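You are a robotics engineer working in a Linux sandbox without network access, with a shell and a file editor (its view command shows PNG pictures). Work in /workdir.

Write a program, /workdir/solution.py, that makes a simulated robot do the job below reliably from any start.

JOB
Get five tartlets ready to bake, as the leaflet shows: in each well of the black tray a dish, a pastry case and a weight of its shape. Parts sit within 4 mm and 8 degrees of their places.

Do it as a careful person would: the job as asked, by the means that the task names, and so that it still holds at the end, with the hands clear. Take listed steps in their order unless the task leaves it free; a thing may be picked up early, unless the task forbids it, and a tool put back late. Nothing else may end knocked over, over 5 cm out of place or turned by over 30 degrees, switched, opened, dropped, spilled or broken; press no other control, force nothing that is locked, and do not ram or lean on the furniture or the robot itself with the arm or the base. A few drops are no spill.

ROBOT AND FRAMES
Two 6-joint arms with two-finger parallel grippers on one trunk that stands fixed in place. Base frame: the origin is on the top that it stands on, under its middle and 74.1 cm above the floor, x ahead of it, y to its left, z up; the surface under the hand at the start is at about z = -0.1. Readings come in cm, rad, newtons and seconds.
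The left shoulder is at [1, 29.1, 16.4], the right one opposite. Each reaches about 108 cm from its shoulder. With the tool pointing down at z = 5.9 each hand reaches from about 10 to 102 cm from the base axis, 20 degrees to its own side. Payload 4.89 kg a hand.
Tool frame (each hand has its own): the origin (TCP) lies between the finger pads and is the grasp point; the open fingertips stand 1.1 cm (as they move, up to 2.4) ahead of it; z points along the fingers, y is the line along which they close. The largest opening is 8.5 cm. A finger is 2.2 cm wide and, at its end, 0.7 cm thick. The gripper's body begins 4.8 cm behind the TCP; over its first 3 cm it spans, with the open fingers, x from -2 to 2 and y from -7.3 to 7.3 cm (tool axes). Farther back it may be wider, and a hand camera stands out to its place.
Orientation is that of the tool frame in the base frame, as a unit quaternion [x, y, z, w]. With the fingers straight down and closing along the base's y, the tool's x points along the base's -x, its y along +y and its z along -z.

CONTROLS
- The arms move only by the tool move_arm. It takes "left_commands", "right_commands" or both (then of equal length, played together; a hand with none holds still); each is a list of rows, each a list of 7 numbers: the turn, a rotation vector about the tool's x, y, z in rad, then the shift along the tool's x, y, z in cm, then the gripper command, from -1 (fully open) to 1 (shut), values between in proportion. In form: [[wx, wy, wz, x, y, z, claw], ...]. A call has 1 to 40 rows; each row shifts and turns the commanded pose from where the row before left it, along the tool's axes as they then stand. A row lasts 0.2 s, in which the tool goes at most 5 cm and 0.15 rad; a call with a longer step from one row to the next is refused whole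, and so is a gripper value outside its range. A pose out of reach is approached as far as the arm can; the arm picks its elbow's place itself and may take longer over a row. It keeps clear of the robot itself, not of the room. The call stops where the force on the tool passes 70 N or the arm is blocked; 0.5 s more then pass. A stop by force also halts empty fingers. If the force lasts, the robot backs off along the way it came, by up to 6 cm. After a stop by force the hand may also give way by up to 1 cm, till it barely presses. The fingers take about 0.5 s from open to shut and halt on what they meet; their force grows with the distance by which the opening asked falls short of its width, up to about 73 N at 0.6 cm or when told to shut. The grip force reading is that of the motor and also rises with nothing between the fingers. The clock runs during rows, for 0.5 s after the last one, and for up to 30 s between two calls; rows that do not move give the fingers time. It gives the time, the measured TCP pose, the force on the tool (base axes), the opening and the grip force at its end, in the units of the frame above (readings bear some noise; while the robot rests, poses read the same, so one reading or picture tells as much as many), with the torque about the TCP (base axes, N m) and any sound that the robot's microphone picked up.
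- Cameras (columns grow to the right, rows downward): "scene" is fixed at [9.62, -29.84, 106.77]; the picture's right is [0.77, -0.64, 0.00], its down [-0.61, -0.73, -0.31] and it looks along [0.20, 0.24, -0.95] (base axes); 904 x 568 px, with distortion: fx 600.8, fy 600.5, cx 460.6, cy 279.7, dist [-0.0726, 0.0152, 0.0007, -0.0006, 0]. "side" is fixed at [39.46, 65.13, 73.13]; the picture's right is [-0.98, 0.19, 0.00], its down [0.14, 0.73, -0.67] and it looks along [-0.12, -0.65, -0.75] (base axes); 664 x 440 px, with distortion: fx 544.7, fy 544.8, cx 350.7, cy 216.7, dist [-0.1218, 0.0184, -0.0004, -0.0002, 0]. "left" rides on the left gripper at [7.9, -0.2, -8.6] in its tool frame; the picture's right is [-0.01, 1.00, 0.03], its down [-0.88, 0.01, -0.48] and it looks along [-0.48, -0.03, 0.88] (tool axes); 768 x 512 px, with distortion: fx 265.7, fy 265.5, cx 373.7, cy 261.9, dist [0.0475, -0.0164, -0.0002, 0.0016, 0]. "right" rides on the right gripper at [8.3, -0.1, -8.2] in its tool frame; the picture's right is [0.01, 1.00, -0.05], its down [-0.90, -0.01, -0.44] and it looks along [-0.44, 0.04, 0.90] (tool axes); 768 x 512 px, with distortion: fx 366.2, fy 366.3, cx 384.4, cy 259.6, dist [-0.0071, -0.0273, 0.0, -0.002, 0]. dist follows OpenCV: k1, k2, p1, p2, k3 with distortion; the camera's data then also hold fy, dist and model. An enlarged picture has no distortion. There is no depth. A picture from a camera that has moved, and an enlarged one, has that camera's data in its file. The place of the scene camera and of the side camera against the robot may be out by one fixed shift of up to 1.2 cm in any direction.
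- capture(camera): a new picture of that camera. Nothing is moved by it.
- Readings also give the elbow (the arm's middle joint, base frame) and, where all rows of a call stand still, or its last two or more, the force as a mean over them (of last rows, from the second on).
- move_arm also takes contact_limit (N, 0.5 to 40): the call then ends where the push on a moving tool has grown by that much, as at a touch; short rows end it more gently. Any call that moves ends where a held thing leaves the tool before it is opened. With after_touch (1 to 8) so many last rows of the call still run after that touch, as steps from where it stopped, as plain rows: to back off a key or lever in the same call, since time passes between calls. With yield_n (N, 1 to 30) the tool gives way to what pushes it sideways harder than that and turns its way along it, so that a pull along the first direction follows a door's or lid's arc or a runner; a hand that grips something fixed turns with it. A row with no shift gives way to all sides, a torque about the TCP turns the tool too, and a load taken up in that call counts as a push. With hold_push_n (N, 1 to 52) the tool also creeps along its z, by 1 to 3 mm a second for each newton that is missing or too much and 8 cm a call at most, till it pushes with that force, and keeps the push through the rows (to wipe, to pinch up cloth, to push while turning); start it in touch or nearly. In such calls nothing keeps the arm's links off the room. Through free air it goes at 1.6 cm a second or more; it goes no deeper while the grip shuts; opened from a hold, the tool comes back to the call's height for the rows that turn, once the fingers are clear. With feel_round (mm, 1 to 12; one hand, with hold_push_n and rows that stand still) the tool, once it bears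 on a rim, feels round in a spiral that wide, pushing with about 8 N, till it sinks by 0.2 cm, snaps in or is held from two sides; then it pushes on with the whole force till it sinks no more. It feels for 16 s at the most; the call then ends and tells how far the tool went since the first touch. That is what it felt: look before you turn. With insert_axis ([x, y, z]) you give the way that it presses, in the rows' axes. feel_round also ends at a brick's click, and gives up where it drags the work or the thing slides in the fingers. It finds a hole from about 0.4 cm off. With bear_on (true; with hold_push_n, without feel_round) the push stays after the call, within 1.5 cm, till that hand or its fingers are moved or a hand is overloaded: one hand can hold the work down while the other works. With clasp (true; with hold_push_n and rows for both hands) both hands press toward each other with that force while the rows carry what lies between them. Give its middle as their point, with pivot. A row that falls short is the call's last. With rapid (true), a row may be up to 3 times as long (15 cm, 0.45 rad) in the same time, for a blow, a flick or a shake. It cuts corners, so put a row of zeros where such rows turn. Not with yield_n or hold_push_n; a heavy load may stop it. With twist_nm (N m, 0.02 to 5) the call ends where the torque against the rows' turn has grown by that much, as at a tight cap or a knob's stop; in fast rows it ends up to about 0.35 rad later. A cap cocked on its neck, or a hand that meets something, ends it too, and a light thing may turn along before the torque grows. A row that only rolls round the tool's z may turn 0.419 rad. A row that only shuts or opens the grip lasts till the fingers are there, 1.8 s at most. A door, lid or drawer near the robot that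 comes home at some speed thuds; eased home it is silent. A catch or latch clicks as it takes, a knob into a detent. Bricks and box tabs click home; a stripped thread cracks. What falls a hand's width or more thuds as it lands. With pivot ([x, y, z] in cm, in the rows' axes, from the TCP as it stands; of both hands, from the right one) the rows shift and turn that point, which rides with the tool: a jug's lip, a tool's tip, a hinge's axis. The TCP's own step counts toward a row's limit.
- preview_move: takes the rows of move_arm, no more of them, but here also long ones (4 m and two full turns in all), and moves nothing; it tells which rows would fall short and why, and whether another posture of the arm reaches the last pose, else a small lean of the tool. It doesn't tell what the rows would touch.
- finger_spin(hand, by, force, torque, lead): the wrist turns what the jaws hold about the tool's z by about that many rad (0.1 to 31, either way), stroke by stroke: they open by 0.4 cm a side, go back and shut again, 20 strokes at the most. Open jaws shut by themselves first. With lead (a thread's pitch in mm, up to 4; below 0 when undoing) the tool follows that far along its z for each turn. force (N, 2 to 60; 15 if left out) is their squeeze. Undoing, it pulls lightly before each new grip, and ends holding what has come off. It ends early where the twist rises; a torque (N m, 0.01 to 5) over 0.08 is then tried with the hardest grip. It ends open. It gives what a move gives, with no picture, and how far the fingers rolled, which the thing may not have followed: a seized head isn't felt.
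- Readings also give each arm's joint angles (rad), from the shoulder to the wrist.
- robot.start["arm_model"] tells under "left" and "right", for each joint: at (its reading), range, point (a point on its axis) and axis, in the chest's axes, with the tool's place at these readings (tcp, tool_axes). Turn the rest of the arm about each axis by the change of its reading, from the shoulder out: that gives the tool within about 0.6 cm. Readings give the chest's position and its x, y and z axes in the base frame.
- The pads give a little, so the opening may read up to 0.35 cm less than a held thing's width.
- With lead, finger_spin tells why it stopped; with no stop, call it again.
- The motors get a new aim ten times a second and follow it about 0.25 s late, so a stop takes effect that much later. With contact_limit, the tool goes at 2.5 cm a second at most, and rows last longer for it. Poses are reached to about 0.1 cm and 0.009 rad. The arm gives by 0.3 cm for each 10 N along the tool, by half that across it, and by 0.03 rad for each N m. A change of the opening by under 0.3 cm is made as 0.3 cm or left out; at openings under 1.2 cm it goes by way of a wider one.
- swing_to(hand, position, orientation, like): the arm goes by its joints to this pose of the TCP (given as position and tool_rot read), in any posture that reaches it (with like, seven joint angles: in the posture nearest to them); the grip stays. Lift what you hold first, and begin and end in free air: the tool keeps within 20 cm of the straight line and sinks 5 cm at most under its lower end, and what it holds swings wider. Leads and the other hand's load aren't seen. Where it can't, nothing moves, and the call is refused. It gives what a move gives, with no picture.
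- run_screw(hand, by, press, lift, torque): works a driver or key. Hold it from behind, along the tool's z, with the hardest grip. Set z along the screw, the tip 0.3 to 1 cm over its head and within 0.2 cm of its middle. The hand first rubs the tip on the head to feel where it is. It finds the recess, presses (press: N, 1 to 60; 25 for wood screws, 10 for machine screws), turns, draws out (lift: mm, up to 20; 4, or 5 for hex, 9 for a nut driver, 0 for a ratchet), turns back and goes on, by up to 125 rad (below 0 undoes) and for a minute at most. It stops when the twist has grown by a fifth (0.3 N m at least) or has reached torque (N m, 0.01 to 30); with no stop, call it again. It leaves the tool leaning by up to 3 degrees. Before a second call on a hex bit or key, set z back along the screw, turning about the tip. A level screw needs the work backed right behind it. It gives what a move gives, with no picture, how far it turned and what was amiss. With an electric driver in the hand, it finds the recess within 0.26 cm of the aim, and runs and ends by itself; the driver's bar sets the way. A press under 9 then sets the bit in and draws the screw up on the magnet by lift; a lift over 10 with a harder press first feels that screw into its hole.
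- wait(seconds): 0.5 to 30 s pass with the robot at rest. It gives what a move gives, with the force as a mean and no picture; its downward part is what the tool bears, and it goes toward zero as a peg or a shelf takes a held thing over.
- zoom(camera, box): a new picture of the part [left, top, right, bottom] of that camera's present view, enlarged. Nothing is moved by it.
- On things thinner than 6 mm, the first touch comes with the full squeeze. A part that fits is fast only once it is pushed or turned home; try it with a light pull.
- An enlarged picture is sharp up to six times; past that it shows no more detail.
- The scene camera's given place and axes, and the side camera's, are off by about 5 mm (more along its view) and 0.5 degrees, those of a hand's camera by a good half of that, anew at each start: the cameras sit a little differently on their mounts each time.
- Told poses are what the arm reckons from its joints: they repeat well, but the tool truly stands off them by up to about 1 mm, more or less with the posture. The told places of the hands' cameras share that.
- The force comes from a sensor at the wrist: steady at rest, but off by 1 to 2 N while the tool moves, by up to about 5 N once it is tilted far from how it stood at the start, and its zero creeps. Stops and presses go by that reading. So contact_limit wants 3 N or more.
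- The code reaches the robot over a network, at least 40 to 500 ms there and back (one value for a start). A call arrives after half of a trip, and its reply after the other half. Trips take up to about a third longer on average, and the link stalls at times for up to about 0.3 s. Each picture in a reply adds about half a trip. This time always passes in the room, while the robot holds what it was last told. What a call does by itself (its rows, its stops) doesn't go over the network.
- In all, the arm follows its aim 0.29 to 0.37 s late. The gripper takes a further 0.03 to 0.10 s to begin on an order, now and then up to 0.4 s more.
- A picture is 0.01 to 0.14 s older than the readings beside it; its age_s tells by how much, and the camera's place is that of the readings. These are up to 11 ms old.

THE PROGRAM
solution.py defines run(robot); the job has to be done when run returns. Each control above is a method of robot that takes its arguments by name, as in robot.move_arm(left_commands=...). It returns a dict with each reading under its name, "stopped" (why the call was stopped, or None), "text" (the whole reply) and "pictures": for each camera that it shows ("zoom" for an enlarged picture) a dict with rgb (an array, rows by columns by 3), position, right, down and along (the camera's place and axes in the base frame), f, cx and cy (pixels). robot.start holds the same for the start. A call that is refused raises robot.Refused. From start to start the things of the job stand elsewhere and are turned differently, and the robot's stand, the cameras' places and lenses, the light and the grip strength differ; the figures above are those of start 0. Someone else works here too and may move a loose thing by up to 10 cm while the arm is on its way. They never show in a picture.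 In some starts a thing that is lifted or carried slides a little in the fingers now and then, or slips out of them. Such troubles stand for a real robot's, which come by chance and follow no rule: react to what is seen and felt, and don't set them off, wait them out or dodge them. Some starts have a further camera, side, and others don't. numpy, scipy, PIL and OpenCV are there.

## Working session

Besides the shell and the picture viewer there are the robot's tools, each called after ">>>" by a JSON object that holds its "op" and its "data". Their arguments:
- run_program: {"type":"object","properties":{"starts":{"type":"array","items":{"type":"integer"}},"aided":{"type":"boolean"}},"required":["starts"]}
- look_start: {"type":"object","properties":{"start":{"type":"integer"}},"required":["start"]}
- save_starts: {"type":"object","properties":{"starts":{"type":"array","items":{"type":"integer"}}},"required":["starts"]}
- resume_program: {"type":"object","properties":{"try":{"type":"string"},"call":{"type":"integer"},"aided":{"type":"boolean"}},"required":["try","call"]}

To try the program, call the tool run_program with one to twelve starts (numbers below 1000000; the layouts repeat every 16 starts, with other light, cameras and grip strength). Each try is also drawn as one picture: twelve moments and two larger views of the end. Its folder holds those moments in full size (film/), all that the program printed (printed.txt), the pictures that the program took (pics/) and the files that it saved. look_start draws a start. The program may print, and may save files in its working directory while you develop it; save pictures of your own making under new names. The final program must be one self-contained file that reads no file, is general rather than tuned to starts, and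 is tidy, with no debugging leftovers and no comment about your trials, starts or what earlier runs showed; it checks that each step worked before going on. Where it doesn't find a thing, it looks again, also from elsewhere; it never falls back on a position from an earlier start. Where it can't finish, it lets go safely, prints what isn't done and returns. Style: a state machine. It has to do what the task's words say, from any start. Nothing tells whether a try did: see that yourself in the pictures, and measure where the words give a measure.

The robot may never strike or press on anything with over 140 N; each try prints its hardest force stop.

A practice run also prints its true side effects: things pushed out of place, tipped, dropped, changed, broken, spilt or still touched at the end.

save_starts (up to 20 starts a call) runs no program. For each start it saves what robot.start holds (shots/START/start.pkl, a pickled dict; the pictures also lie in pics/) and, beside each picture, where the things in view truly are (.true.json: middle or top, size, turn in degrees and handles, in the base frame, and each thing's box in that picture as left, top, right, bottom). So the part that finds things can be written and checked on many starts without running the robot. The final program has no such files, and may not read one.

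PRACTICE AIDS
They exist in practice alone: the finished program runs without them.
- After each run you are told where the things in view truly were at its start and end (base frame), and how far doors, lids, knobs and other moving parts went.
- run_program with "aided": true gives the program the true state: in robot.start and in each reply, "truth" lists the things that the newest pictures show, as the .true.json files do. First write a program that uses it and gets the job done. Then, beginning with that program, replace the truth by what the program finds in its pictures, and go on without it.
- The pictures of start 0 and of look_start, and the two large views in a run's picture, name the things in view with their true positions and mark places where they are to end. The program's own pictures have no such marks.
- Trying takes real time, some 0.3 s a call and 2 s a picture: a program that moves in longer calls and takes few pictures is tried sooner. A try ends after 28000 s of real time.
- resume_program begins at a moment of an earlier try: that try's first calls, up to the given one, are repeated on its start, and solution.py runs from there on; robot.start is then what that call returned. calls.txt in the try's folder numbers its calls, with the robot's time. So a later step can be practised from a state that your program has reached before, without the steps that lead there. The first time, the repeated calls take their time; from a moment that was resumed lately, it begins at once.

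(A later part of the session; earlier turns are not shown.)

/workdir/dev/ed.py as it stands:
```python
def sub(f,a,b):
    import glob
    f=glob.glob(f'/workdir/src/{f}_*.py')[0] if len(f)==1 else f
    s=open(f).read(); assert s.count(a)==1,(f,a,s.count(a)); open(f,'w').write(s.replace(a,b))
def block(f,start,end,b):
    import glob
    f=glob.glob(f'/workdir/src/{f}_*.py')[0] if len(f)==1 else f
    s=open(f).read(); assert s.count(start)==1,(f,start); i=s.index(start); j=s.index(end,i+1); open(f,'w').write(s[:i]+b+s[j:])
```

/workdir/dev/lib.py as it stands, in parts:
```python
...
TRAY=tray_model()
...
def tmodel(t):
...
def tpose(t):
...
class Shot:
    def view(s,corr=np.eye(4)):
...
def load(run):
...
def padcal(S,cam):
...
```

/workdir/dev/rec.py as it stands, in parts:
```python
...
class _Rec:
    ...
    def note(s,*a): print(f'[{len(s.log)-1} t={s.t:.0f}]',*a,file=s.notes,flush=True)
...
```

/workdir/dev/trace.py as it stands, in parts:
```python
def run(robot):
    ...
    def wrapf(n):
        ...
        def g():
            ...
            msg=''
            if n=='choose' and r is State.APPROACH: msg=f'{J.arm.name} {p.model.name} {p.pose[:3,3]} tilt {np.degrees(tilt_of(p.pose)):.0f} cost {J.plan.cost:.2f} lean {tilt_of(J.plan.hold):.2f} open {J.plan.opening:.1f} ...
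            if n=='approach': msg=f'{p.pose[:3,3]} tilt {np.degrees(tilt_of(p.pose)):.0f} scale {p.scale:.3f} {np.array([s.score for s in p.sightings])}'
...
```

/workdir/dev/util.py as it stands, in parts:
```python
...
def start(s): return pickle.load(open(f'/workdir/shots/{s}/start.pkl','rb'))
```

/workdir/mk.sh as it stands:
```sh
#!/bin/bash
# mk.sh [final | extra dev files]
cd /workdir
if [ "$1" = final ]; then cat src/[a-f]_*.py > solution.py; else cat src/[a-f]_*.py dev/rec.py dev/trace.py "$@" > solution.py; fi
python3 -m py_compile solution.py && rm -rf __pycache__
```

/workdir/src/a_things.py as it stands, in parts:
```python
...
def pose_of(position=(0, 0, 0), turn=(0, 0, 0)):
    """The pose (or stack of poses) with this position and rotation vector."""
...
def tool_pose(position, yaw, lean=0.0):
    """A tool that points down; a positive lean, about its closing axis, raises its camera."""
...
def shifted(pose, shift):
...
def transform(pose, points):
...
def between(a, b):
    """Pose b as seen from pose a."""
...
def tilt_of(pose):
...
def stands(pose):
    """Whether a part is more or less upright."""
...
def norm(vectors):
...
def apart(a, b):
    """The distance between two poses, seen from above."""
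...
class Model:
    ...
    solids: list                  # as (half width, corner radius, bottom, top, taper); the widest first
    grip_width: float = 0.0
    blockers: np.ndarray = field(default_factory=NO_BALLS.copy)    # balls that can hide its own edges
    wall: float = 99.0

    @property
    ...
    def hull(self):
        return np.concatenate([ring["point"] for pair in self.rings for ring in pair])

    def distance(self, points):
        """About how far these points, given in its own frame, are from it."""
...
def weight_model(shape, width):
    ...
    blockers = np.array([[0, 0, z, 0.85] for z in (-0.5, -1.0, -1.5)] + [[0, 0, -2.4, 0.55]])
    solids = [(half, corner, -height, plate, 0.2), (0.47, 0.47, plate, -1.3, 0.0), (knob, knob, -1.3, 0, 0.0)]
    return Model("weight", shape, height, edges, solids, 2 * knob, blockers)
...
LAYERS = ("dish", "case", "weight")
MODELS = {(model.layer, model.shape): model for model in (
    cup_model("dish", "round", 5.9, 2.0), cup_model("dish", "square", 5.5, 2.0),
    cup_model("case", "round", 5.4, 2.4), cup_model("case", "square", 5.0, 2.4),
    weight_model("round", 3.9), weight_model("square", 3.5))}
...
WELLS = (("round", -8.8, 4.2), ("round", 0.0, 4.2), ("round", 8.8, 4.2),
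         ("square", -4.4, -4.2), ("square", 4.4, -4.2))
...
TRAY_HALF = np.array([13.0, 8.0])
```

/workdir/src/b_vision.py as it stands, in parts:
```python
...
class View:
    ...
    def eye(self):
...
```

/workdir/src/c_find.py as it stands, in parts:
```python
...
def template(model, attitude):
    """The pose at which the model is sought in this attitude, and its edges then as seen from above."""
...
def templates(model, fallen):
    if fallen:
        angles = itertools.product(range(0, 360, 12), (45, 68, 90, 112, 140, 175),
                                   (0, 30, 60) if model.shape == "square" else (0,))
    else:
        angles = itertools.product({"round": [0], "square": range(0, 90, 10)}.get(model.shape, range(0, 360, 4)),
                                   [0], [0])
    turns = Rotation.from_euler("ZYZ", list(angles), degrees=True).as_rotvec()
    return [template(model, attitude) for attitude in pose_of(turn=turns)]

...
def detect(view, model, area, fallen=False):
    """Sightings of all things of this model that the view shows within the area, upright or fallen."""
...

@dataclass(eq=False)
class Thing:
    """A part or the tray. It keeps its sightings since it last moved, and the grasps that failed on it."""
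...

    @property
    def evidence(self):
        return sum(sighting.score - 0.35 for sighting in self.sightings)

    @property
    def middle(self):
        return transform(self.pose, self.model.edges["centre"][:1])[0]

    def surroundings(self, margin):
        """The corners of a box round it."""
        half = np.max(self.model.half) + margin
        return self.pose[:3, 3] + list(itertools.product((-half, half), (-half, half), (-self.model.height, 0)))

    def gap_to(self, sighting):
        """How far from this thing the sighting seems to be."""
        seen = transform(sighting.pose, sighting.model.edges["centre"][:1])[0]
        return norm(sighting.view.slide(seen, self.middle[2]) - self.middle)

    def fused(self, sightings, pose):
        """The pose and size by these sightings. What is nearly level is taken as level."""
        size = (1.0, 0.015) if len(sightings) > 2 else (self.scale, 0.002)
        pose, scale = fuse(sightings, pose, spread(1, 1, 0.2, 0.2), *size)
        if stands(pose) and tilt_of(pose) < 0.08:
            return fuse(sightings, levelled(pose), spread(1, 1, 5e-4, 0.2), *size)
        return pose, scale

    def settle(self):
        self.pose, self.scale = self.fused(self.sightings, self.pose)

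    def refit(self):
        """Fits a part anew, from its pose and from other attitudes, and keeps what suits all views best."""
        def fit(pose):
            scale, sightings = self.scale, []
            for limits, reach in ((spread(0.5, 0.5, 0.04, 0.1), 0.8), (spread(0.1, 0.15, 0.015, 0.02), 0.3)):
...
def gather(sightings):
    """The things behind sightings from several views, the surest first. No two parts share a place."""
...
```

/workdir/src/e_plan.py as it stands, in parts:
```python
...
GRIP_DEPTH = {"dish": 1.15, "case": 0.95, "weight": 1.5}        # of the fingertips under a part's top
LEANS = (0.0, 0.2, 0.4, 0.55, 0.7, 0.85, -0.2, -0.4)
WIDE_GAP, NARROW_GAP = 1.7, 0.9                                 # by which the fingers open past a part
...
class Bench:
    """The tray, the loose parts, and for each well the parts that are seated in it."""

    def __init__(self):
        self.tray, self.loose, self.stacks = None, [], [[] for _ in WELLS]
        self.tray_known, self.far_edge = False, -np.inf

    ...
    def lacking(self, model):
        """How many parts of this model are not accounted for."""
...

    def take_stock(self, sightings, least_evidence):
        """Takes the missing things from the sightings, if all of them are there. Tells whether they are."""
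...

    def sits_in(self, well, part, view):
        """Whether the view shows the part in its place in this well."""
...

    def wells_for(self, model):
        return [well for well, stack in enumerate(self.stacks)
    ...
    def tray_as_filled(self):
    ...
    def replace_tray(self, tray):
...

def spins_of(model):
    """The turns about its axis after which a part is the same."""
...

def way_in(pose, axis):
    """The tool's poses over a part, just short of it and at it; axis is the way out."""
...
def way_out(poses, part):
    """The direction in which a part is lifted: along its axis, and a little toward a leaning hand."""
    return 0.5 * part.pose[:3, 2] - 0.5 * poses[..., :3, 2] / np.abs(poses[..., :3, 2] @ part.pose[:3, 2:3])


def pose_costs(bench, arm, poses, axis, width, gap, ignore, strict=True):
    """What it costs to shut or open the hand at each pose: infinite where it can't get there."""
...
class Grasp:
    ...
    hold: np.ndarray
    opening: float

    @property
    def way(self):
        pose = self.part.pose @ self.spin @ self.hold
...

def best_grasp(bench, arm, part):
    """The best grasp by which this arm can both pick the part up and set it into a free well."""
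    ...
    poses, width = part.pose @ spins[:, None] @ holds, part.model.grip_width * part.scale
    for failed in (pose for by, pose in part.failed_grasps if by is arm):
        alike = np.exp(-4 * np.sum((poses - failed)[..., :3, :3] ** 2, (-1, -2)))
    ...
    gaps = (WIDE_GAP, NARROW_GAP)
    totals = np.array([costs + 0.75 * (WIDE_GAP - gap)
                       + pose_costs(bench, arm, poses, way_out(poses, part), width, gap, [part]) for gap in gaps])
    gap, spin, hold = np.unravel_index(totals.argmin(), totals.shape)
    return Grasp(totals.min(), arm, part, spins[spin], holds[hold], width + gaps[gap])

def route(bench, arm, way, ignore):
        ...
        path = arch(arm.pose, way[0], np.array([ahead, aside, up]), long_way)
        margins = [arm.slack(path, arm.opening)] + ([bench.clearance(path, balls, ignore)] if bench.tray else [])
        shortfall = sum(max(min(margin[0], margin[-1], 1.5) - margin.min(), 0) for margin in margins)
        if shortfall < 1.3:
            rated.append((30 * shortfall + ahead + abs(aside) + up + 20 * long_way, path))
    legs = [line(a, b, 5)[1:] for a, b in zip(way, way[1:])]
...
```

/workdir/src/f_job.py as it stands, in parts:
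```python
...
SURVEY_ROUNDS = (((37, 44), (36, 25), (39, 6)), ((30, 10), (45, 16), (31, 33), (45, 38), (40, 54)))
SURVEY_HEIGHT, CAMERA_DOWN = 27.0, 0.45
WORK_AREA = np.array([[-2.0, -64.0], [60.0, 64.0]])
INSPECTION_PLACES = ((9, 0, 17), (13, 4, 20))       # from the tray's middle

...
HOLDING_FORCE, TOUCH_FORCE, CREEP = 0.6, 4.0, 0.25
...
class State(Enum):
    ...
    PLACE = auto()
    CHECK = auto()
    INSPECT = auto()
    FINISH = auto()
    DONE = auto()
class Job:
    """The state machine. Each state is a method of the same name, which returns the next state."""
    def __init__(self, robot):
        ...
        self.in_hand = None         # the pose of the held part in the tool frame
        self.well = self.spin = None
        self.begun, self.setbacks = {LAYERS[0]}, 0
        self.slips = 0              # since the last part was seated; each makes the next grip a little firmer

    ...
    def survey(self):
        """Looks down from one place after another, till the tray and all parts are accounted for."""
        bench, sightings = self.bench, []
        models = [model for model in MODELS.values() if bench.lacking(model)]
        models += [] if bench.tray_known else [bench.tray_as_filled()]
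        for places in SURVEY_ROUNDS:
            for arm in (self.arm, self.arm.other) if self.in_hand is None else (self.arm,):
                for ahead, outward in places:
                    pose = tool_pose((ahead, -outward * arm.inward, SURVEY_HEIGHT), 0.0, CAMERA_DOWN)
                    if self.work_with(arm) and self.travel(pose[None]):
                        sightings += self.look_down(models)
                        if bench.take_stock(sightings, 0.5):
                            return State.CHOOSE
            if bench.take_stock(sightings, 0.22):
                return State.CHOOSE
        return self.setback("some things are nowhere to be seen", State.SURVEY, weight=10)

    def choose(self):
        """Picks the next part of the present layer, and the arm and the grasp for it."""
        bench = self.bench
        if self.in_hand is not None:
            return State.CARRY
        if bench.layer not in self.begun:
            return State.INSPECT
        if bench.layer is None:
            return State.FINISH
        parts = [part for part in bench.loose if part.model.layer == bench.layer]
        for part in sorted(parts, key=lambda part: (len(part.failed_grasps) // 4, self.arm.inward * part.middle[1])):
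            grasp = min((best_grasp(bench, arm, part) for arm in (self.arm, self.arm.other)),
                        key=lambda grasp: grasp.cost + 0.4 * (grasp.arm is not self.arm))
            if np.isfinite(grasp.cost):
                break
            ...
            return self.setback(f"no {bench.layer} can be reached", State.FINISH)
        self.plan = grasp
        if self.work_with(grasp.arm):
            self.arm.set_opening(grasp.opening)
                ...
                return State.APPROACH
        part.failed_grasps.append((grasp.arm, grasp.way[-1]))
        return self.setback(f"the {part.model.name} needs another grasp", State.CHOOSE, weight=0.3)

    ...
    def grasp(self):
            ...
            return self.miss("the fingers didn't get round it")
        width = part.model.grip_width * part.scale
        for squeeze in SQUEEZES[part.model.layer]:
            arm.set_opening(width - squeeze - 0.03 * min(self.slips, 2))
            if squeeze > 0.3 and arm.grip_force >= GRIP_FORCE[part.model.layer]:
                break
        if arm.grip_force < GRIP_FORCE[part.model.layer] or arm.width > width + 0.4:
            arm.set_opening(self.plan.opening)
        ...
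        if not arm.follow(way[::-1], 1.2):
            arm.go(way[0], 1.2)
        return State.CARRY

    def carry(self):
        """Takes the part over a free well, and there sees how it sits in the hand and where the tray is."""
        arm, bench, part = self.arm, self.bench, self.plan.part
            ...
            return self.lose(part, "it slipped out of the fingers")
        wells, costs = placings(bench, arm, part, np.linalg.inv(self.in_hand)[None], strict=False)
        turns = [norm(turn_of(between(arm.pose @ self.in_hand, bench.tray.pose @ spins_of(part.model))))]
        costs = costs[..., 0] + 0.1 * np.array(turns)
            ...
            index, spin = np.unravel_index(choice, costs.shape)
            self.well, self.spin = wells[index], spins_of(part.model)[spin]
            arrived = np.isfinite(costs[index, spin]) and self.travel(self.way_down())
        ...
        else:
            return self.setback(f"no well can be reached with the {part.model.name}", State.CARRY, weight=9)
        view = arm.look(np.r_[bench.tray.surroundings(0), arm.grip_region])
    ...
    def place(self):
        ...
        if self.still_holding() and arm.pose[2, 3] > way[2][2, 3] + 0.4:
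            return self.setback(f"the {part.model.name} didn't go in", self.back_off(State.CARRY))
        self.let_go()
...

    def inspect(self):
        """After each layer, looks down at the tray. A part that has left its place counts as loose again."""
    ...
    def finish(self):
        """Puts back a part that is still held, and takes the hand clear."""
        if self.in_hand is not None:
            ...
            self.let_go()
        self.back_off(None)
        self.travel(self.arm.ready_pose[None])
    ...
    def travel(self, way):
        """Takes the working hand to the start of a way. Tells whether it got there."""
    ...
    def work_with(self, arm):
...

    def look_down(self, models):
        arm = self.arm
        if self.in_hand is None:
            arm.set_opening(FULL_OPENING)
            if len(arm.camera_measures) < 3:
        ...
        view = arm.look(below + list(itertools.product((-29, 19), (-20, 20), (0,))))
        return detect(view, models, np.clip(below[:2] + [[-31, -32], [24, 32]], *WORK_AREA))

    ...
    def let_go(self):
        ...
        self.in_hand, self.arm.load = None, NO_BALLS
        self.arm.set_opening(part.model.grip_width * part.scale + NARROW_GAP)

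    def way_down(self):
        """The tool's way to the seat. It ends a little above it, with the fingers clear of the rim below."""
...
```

```bash
cd /workdir/dev; export OMP_NUM_THREADS=1 OPENBLAS_NUM_THREADS=1; python3 - <<'E'
from ed import *
sub('a','plate, 0.2), (0.47, 0.47,','plate, 0.25), (0.4, 0.4,')
sub('c','''        angles = itertools.product(range(0, 360, 12), (45, 68, 90, 112, 140, 175),
                                   (0, 30, 60) if model.shape == "square" else (0,))
    else:
        angles = itertools.product({"round": [0], "square": range(0, 90, 10)}.get(model.shape, range(0, 360, 4)),
                                   [0], [0])
    turns = Rotation.from_euler("ZYZ", list(angles), degrees=True).as_rotvec()
    return [template(model, attitude) for attitude in pose_of(turn=turns)]''','''        headings, spins = range(0, 360, 12), (0, 30, 60) if model.shape == "square" else (0,)
        tilts = (45, 68, 90, 112, 135) if model.layer == "weight" else (45, 68, 90, 112, 140, 175)
    else:
        headings = {"round": [0], "square": range(0, 90, 10)}.get(model.shape, range(0, 360, 4))
        tilts = spins = (0,)
    turns = Rotation.from_euler("ZYZ", list(itertools.product(headings, tilts, spins)), degrees=True)
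    return [template(model, attitude) for attitude in pose_of(turn=turns.as_rotvec())]''')
sub('e','''    """The tray, the loose parts, and for each well the parts that are seated in it."""''','''    """The tray, the loose parts, for each well the parts that are seated in it, and flat spots left vacant."""''')
sub('e','self.tray_known, self.far_edge = False, -np.inf','self.tray_known, self.far_edge, self.vacant = False, -np.inf, []')
block('e','    def take_stock(','    def sits_in(','''    @property
    def missing(self):
        """How many things are not accounted for."""
        return sum(map(self.lacking, MODELS.values())) + (not self.tray_known)

    def is_new(self, thing, closely):
        """Whether the thing is none of the known parts. Seen closely, it may lie on a seated one of its kind."""
        near = [part for part in self.loose + self.seated if part.gap_to(thing.sightings[-1]) < 2]
        twins = [part for part in near if part.model is thing.model]
        if any(part in self.loose for part in near) or (twins and not closely):
            return False
        if twins:
            thing.refit()
        return all(norm(part.middle - thing.middle) > 0.5 for part in twins)

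    def take_stock(self, sightings, least_evidence, partly=False):
        """Takes the missing things from the sightings; unless partly, only once they all seem to be there."""
        things = [thing for thing in gather(sightings) if thing.evidence > least_evidence]
        trays = [thing for thing in things if thing.model.layer == "tray" and not self.tray_known][:1]
        parts = []
        for model in filter(self.lacking, MODELS.values()):
            parts += [thing for thing in things if thing.model is model and self.is_new(thing, partly)
                      ][:self.lacking(model)]
        if partly or len(trays + parts) == self.missing:
            for tray in trays:
                self.replace_tray(tray)
            for part in parts:
                part.refit()
                if part.evidence > 0.7 * least_evidence:
                    self.loose.append(part)
                    self.far_edge = max(self.far_edge, part.middle[0] + part.model.half)

''')
block('e','def spins_of(','def way_in(','''def spins_of(shape):
    """The turns about its axis after which this shape is the same."""
    return pose_of(turn=np.outer(np.radians(range(0, 360, 15 if shape == "round" else 90)), Z))


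def top_holds(model):
    """The ways to hold a part by its top, as tool poses in its frame, and what each of them costs."""
    slides = (0.0, -0.8, 0.8, 1.4) if model.shape == "square" and model.layer != "weight" else (0.0,)
    holds, costs = [], []
    for lean, slide, share in itertools.product(LEANS, slides, (1.0, 0.8, 0.64, 0.48)):
        contact = -0.45 * np.clip(lean / 0.5, -1, 1)
        corner_dip = (PAD_HALF_WIDTH - abs(contact)) * abs(np.sin(lean))
        overlap = (share * GRIP_DEPTH[model.layer] - corner_dip) / np.cos(lean)
        if overlap > 0.42:
            holds.append(tool_pose((slide, 0, 0), 0.0, lean)
                         @ pose_of((-contact, 0, overlap - fingertip(model.grip_width))))
            costs.append(max(1.2 * lean, -3 * lean) + slide ** 2 + 2 * (1 - share) + 4 * max(0.6 - overlap, 0))
    return np.array(holds), np.array(costs)


def any_holds(model):
    """The same for holds from any direction, as a part needs them that has fallen over."""
    lean, contact, overlap = np.array(list(itertools.product(np.arange(-3, 3.2, 0.2), (0, -0.7, 0.7), (0.7, 0.4)))).T
    holds = (tool_pose(-0.7 * Z, 0 * lean, lean)
             @ pose_of(np.c_[contact, 0 * lean, overlap - fingertip(model.grip_width)]))
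    balls = hand_balls(model.grip_width + NARROW_GAP)
    free = np.all(model.distance(transform(holds, balls[:, :3])) > balls[:, 3] + 0.15, 1)
    return holds[free], (2.5 * np.abs(lean) + 0.5 * np.abs(contact) - 2 * overlap)[free]


''')
sub('e','''    """The direction in which a part is lifted: along its axis, and a little toward a leaning hand."""
''','''    """The direction in which a part is lifted: if it stands, between its axis and that of the hand."""
    if not stands(part.pose):
        return Z
''')
block('e','def pose_costs(','@dataclass(eq=False)\nclass Grasp','''def pose_costs(bench, arm, poses, axis, width, gap, ignore, floor=0.0):
    """What it costs to shut or open the hand at each pose: infinite where it can't get there.

    floor is how far over the tray's top the hand has to stay.
    """
    ways = way_in(poses, axis).reshape(3, -1, 4, 4)
    balls = np.r_[hand_balls(width), hand_balls(width + gap)]
    slack = np.min([arm.slack(stage, width + gap) for stage in ways], 0)
    clearance, headroom = bench.clearance(ways[1:], balls, ignore).min(0), bench.headroom(ways[2], balls)
    roll = arm.posture(ways[2])[0][:, 5]
    costs = (0.15 * np.maximum(3 - slack, 0) ** 2 + 3 * np.maximum(1.2 - slack, 0) + 0.06 * roll ** 2
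             + 2 * np.maximum(1 - clearance, 0) ** 2 + np.minimum(headroom, 0) ** 2 + 0.5 * tilt_of(ways[2]))
    possible = (slack > -0.8) & (clearance > 0.1) & (headroom > floor)
    return np.where(possible, costs, np.inf).reshape(poses.shape[:-2])


def placings(bench, arm, part, holds, floor=0.0):
    """The wells that are free for a part, and the costs of setting it down, by well, spin and hold."""
    model, spins, wells, costs = part.model, spins_of(part.model.shape), [], []
    for well in bench.wells_for(model):
        seat, ignore = bench.seat(well, model.layer), [part, *bench.stacks[well]]
        if bench.clearance(line(shifted(seat, 4 * Z), seat, 16), model.hull, ignore).min() > 0.1:
            wells.append(well)
            costs.append(pose_costs(bench, arm, seat @ spins[:, None] @ holds, Z, part.width, NARROW_GAP,
                                    ignore, floor))
    return wells, np.reshape(costs, (len(wells), len(spins), len(holds)))


def parkings(bench, arm, part, in_hand):
    """Tool poses that set a held part on a vacant spot, as upright as can be; the best first."""
    tools = tool_pose((0, 0, 0), *np.mgrid[0:2 * np.pi:np.pi / 12, -1.2:1.25:0.1].reshape(2, -1))
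    held = tools @ in_hand
    foot = held[:, :3, 3] - part.model.height * held[:, :3, 2]
    foot[:, 2] = transform(held, part.model.hull[:, :3])[..., 2].min(1) - 0.1
    options = []
    for spot in bench.vacant:
        if bench.clearance(pose_of(spot), np.array([[0, 0, 1, part.model.half]]), [part]) > 1:
            poses = shifted(tools, spot - foot)
            costs = pose_costs(bench, arm, poses, Z, part.width, NARROW_GAP, [part]) - 8 * held[:, 2, 2]
            options += [(costs[i], poses[i]) for i in np.argsort(costs)[:2] if np.isfinite(costs[i])]
    return [pose for _, pose in sorted(options, key=lambda option: option[0])[:8]]


''')
sub('e','''    opening: float

''','''    opening: float
    direct: bool

''')
block('e','def best_grasp(','    for failed in (','''def best_grasp(bench, arm, part, direct):
    """The best grasp by which this arm can pick the part up and, if direct, also set it into a free well."""
    model = part.model
    if direct:
        holds, costs = top_holds(model)
        costs = costs + placings(bench, arm, part, holds)[1].min((0, 1), initial=np.inf)
        spins, floor = spins_of(model.shape), 0.0
    else:
        holds, costs = any_holds(model)
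        spins = spins_of("round" if model.layer == "weight" else model.shape)
        floor = np.clip(bench.headroom(part.pose, model.hull) + 0.15, -0.95, 0.1)
    poses = part.pose @ spins[:, None] @ holds
''')
sub('e','''    totals = np.array([costs + 0.75 * (WIDE_GAP - gap)
                       + pose_costs(bench, arm, poses, way_out(poses, part), width, gap, [part]) for gap in gaps])''','''    totals = np.array([pose_costs(bench, arm, poses, way_out(poses, part), part.width, gap, [part], floor)
                       + costs + 0.75 * (WIDE_GAP - gap) for gap in gaps])''')
sub('e','holds[hold], width + gaps[gap])','holds[hold], part.width + gaps[gap], direct)')
sub('e','''        margins = [arm.slack(path, arm.opening)] + ([bench.clearance(path, balls, ignore)] if bench.tray else [])
''','''        margins = [arm.slack(path, arm.opening)]
        if bench.tray:
            margins += [bench.clearance(path, balls, ignore), bench.headroom(path, balls)]
''')
sub('a','''        return np.concatenate([ring["point"] for pair in self.rings for ring in pair])''','''        """The points of these outlines, as balls of no size."""
        return np.concatenate([ring["point"] for pair in self.rings for ring in pair]) @ np.eye(3, 4)''')
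sub('c','''    @property
    def middle(self):''','''    @property
    def width(self):
        return self.model.grip_width * self.scale

    @property
    def middle(self):''')
sub('f','''    CHECK = auto()
''','''    CHECK = auto()
    SET_ASIDE = auto()
''')
sub('f','''SURVEY_HEIGHT, CAMERA_DOWN = 27.0, 0.45
''','''SURVEY_HEIGHT, CAMERA_DOWN = 27.0, 0.45
SURE, LIKELY = 0.5, 0.25                            # evidence for a thing
''')
sub('f','''        self.well = self.spin = None
''','''        self.well = self.spin = None
        self.second_try = False     # at seating the held part
''')
block('f','''        bench, sightings = self.bench, []''','''        self.plan = grasp
''','''        bench, sightings = self.bench, []
        for places, least_evidence in zip(SURVEY_ROUNDS, (SURE, LIKELY)):
            for arm in (self.arm, self.arm.other) if self.in_hand is None else (self.arm,):
                for ahead, outward in places:
                    pose = tool_pose((ahead, -outward * arm.inward, SURVEY_HEIGHT), 0.0, CAMERA_DOWN)
                    if bench.missing and self.work_with(arm) and self.travel(pose[None]):
                        sightings += self.look_down()
                        bench.take_stock(sightings, SURE)
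            bench.take_stock(sightings, least_evidence, partly=True)
            if not bench.missing:
                return State.CHOOSE
        return self.setback("some things are nowhere to be seen", State.CHOOSE, weight=5)

    def choose(self):
        """Picks the next part of the present layer, and the arm and the grasp for it."""
        bench = self.bench
        if not bench.tray_known:
            return State.SURVEY
        if self.in_hand is not None:
            return State.CARRY
        if bench.layer not in self.begun:
            return State.INSPECT
        if bench.layer is None:
            return State.FINISH
        grasp = self.next_grasp()
        if grasp is None:
            bench.loose = []
            return self.setback(f"no {bench.layer} is known that can be reached", State.SURVEY, weight=5)
''')
sub('f','''        part.failed_grasps.append((grasp.arm, grasp.way[-1]))
        return self.setback(f"the {part.model.name} needs''','''        grasp.part.failed_grasps.append((grasp.arm, grasp.way[-1]))
        return self.setback(f"the {grasp.part.model.name} needs''')
sub('f','''        width = part.model.grip_width * part.scale
''','')
sub('f','arm.set_opening(width - squeeze','arm.set_opening(part.width - squeeze')
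sub('f','arm.width > width + 0.4','arm.width > part.width + 0.4')
sub('f','part.model.grip_width * part.scale + NARROW_GAP','part.width + NARROW_GAP')
sub('f','''            arm.go(way[0], 1.2)
        return State.CARRY''','''            arm.go(way[0], 1.2)
        if stands(part.pose) and tilt_of(part.pose) < 0.02 and not self.bench.on_tray(part):
            self.bench.vacant.append(part.pose[:3, 3] - part.model.height * Z)
        self.second_try = False
        return State.CARRY if self.plan.direct else State.SET_ASIDE''')
sub('e','''    def wells_for(self, model):''','''    def on_tray(self, part):
        return np.all(np.abs(between(self.tray.pose, part.pose)[:2, 3]) < TRAY_HALF)

    def wells_for(self, model):''')
sub('f','bench.tray.pose @ spins_of(part.model)','bench.tray.pose @ spins')
sub('f','spins_of(part.model)[spin]','spins[spin]')
sub('f','''np.linalg.inv(self.in_hand)[None], strict=False)
''','''np.linalg.inv(self.in_hand)[None], floor=-1.0)
        spins = spins_of(part.model.shape)
''')
sub('f','State.CARRY, weight=9)','State.SET_ASIDE, weight=3)')
sub('f','''            return self.setback(f"the {part.model.name} didn't go in", self.back_off(State.CARRY))''','''            state, self.second_try = State.SET_ASIDE if self.second_try else State.CARRY, True
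            return self.setback(f"the {part.model.name} didn't go in", self.back_off(state))''')
sub('f','''    def inspect(self):''','''    def set_aside(self):
        """Stands a part that can't go into a well as it is held on a vacant spot, to pick it up afresh."""
        if not self.still_holding():
            return self.lose(self.plan.part, "it slipped out of the fingers")
        self.put_down()
        return self.lose(self.plan.part, "it was set down")

    def inspect(self):''')
block('f','''        """Puts back a part that is still held''','''        self.back_off(None)''','''        """Puts down a part that is still held, and takes the hand clear."""
        if self.in_hand is not None:
            self.put_down()
''')
block('f','    def look_down(','        if self.in_hand is None:\n            arm.set_op','''    def next_grasp(self):
        """A grasp that takes a part of the present layer into a well, or else one that sets it aside."""
        parts = sorted((part for part in self.bench.loose if part.model.layer == self.bench.layer),
                       key=lambda part: (len(part.failed_grasps) // 4, self.arm.inward * part.middle[1]))
        for direct, part in itertools.product((True, False), parts):
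            if stands(part.pose) or not direct:
                grasp = min((best_grasp(self.bench, arm, part, direct) for arm in (self.arm, self.arm.other)),
                            key=lambda grasp: grasp.cost + 0.4 * (grasp.arm is not self.arm))
                if np.isfinite(grasp.cost):
                    return grasp
        return None

    def look_down(self):
        """Sightings of what is missing. Parts that the first search has missed or lost may have fallen over."""
        arm, bench = self.arm, self.bench
''')
sub('f','''        return detect(view, models, np.clip(below[:2] + [[-31, -32], [24, 32]], *WORK_AREA))''','''        area = np.clip(below[:2] + [[-31, -32], [24, 32]], *WORK_AREA)
        sightings = [] if bench.tray_known else detect(view, bench.tray_as_filled(), area)
        for model in filter(bench.lacking, MODELS.values()):
            sightings += detect(view, model, area) + (detect(view, model, area, fallen=True) if bench.tray else [])
        return sightings''')
E
cd ..; ./mk.sh; sed -i 's/tilt {np.degrees(tilt_of(p.pose)):.0f}/tilt {np.degrees(np.arccos(min(p.pose[2,2],1))):.0f}/g' dev/trace.py; cd dev; cat > f2.py <<'E'
# offline: stock-taking + righting plan on recorded survey views
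from lib import *
class FR:
    def __init__(s,L):
        s.start=dict(L[0]['reply'],pictures={c:dict(p,rgb=np.zeros(p['rgb'])) for c,p in L[0]['pics'].items()})
for run,calls,filled in (('013_start73',(104,107,110,123,126,129),0),('012_start55',(270,273,276,284,287,290),2)):
    L,S=load(run); cal={c:padcal(S,c) for c in('left','right')}; J=Job(FR(L)); B=J.bench; V=[]
    for s in S:
        if s.i in calls: v=s.view(cal[s.cam][0]); v.cast=cal[s.cam][1]; V.append((v,np.clip(v.eye[:2]+[[-31,-32],[24,32]],*WORK_AREA)))
    B.take_stock(sum((detect(v,TRAY,a) for v,a in V),[]),.2,True)
    B.stacks=[[Thing(MODELS[l,s],B.seat(i,l)) for l in LAYERS[:filled]] for i,(s,_,_) in enumerate(WELLS)]
    for f in (False,True):
        B.take_stock([g for v,a in V for m in filter(B.lacking,MODELS.values()) for ff in {False,f} for g in detect(v,m,a,ff)],.5,True); print(run,B.missing)
    B.vacant=[tpose(t)[:3,3]-tmodel(t).height*Z for t in L[0]['reply']['truth'] if 'dish' in t['name'] and t['tilt']==0]
    B.loose=[p for p in B.loose if p.model.layer=='weight']
    for p in B.loose:
        if not stands(p.pose):
            for a in (J.arm,J.arm.other):
                t0=time.time(); g=best_grasp(B,a,p,False); w=g.way[-1]
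                print(a.name,p.pose[:3,3],p.pose[:3,2],'cost',round(g.cost,2),'tool z',w[:3,2],'y',w[:3,1],'rel',np.degrees(np.arccos(-g.hold[2,2])).round(),'head',B.headroom(w,hand_balls(1.5)).round(2),g.opening,f'{time.time()-t0:.1f}s')
                ih=np.linalg.inv(g.hold); P=parkings(B,a,p,ih); print('   ',len(P),[(q[:3,3],np.degrees([tilt_of(q),tilt_of(q@ih)]).round()) for q in P[:2]],f'{time.time()-t0:.1f}s')
E
python3 f2.py
```

```text
013_start73 1
013_start73 0
left [ 35.72 -12.58   0.31] [ 0.8  -0.47 -0.36] cost 3.84 tool z [-0.5   0.16 -0.85] y [ 0.47  0.88 -0.1 ] rel 80.0 head -0.71 3.1852000166376233 0.8s
    8 [(array([40.14, 26.34,  5.13]), array([52., 29.])), (array([ 22.46, -34.94,   5.13]), array([52., 29.]))] 1.0s
right [ 35.72 -12.58   0.31] [ 0.8  -0.47 -0.36] cost 3.87 tool z [-0.5   0.16 -0.85] y [ 0.47  0.88 -0.1 ] rel 80.0 head -0.71 3.1852000166376233 0.7s
    8 [(array([40.01, 26.83,  5.13]), array([52., 29.])), (array([40.06, 26.96,  5.13]), array([52., 29.]))] 0.9s
012_start55 1
012_start55 0
left [29.56  8.72  2.61] [-0.82 -0.52  0.23] cost inf tool z [-0.77 -0.18 -0.61] y [ 0.44 -0.84 -0.32] rel 126.0 head -0.32 3.192464238472894 1.2s
    8 [(array([39.15, 30.55,  4.08]), array([46., 80.])), (array([38.66, 30.91,  4.08]), array([46., 80.]))] 1.4s
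right [29.56  8.72  2.61] [-0.82 -0.52  0.23] cost inf tool z [-0.77 -0.18 -0.61] y [ 0.44 -0.84 -0.32] rel 126.0 head -0.32 3.192464238472894 1.1s
    8 [(array([30.44, 43.41,  4.08]), array([46., 80.])), (array([24.84, 33.61,  4.08]), array([46., 80.]))] 1.4s
```

```bash
cd /workdir/dev; export OMP_NUM_THREADS=1 OPENBLAS_NUM_THREADS=1; python3 - <<'E'
from ed import *
sub('e','''def top_holds(model):
    """The ways to hold a part by its top, as tool poses in its frame, and what each of them costs."""''','''@dataclass(eq=False)
class Holds:
    """Ways to hold a part, as tool poses in its frame once that is turned by one of the spins."""
    poses: np.ndarray
    costs: np.ndarray
    spins: np.ndarray
    width: float
    direct: bool = False        # whether the part can go into a well as it is then held


def top_holds(model):
    """Holds by the top of a part that stands."""''')
sub('e','return np.array(holds), np.array(costs)','return Holds(np.array(holds), np.array(costs), spins_of(model.shape), model.grip_width, direct=True)')
sub('e','"""The same for holds from any direction, as a part needs them that has fallen over."""','"""Holds by the rim or the knob from any direction, for a part that has fallen over."""')
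sub('e','''    return holds[free], (2.5 * np.abs(lean) + 0.5 * np.abs(contact) - 2 * overlap)[free]
''','''    costs = 2.5 * np.abs(lean) + 0.5 * np.abs(contact) - 2 * overlap
    return Holds(holds[free], costs[free], spins_of("round" if model.layer == "weight" else model.shape),
                 model.grip_width)


def plate_holds(model):
    """Holds by the two faces of a weight's plate, for one that lies with its knob out of reach."""
    _, _, bottom, top, _ = model.solids[0]
    hold = pose_of((0.9 + fingertip(0), 0, (top + bottom) / 2), np.pi / 2 * X) @ tool_pose((0, 0, 0), 0.0, np.pi / 2)
    return Holds(hold[None], np.array([6.0]), spins_of("round"), top - bottom)


def holds_for(part, direct):
    if direct:
        return [top_holds(part.model)] if stands(part.pose) else []
    return [any_holds(part.model)] + ([plate_holds(part.model)] if part.model.layer == "weight" else [])
''')
sub('e','''    opening: float
    direct: bool
''','''    width: float
    opening: float
    direct: bool
''')
block('e','def best_grasp(','    for failed in (','''def best_grasp(bench, arm, part, holds):
    """The best of these holds by which the arm can pick the part up and, if direct, set it into a free well."""
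    poses, costs, width = part.pose @ holds.spins[:, None] @ holds.poses, holds.costs, holds.width * part.scale
    if holds.direct:
        costs = costs + placings(bench, arm, part, holds.poses)[1].min((0, 1), initial=np.inf)
    floor = 0.0 if holds.direct else np.clip(bench.headroom(part.pose, part.model.hull) + 0.15, -0.95, 0.1)
''')
sub('e','way_out(poses, part), part.width, gap','way_out(poses, part), width, gap')
sub('e','spins[spin], holds[hold], part.width + gaps[gap], direct)','holds.spins[spin], holds.poses[hold], width, width + gaps[gap], holds.direct)')
sub('e','''def parkings(bench, arm, part, in_hand):
    """Tool poses that set a held part on a vacant spot, as upright as can be; the best first."""
''','''def parkings(bench, grasp, in_hand):
    """Tool poses that set a held part on a vacant spot, as upright as can be; the best first."""
    part = grasp.part
''')
sub('e','pose_costs(bench, arm, poses, Z, part.width, NARROW_GAP, [part])','pose_costs(bench, grasp.arm, poses, Z, grasp.width, NARROW_GAP, [part])')
sub('e','''Z, part.width, NARROW_GAP,
                                    ignore, floor))''','''Z, model.grip_width * part.scale,
                                    NARROW_GAP, ignore, floor))''')
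sub('c','''    @property
    def width(self):
        return self.model.grip_width * self.scale

''','')
sub('f','arm.set_opening(part.width - squeeze','arm.set_opening(self.plan.width - squeeze')
sub('f','arm.width > part.width + 0.4','arm.width > self.plan.width + 0.4')
sub('f','part.width + NARROW_GAP','self.plan.width + NARROW_GAP')
block('f','            if stands(part.pose) or not direct:','        return None\n','''            grasps = [best_grasp(self.bench, arm, part, holds)
                      for holds in holds_for(part, direct) for arm in (self.arm, self.arm.other)]
            if any(np.isfinite(grasp.cost) for grasp in grasps):
                return min(grasps, key=lambda grasp: grasp.cost + 0.4 * (grasp.arm is not self.arm))
''')
sub('f','''    def way_down(self):''','''    def put_down(self):
        """Lowers the held part onto a vacant spot, else where it came from, else right here, and lets go."""
        arm = self.arm
        for way in [way_in(pose, Z) for pose in parkings(self.bench, self.plan, self.in_hand)] + [self.plan.way]:
            if self.travel(way):
                break
        else:
            way = np.array([arm.pose, shifted(arm.pose, -arm.pose[2, 3] * Z)])
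        arm.follow(way, CREEP, contact_limit=TOUCH_FORCE)
        self.let_go()

    def way_down(self):''')
sub('/workdir/dev/f2.py','g=best_grasp(B,a,p,False)','g=min((best_grasp(B,a,p,h) for h in holds_for(p,False)),key=lambda g:g.cost)')
sub('/workdir/dev/f2.py','parkings(B,a,p,ih)','parkings(B,g,ih)')
E
python3 f2.py | tail -4
cat > hook4.py <<'E'
# practice: open the fingers part-way through some carries
def _hook(R,J):
    rng=np.random.default_rng(int(abs(R.start['left_position'][0])*100)+SEED); carry=J.carry; n=[0]; drops=set(rng.choice(5,1))|set(5+rng.choice(5,1))|set(10+rng.choice(5,2,False))
    def c2():
        k=len(J.bench.seated)
        if k in drops:
            drops.discard(k); a=J.arm; f0=a.follow
            def follow(path,*x,**kw):
                del a.follow
                d=apart(path,path[-1]); i=int(np.argmax(d<=rng.uniform(0,14))); f0(path[:max(i,1)+1],*x,**kw); R.note('DROP',J.plan.part.model.name,a.pose[:3,3]); a.set_opening(a.opening+1.6); return False
            a.follow=follow
        return carry()
    J.carry=c2; sv=J.survey
    def s2():
        r=sv(); R.note('   TILTED',[(t['name'],t['centre'],t['tilt']) for t in R.truth if t['tilt']>30],'missing',J.bench.missing); return r
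    J.survey=s2
SEED=0
E
cd ..; ./mk.sh dev/hook4.py
```

```text
left [29.56  8.72  2.61] [-0.82 -0.52  0.23] cost inf tool z [-0.77 -0.18 -0.61] y [ 0.44 -0.84 -0.32] rel 126.0 head -0.32 3.192464238472894 1.3s
    8 [(array([39.15, 30.55,  4.08]), array([46., 80.])), (array([38.66, 30.91,  4.08]), array([46., 80.]))] 1.6s
right [29.56  8.72  2.61] [-0.82 -0.52  0.23] cost inf tool z [-0.77 -0.18 -0.61] y [ 0.44 -0.84 -0.32] rel 126.0 head -0.32 3.192464238472894 1.3s
    8 [(array([30.44, 43.41,  4.08]), array([46., 80.])), (array([24.84, 33.61,  4.08]), array([46., 80.]))] 1.6s
```

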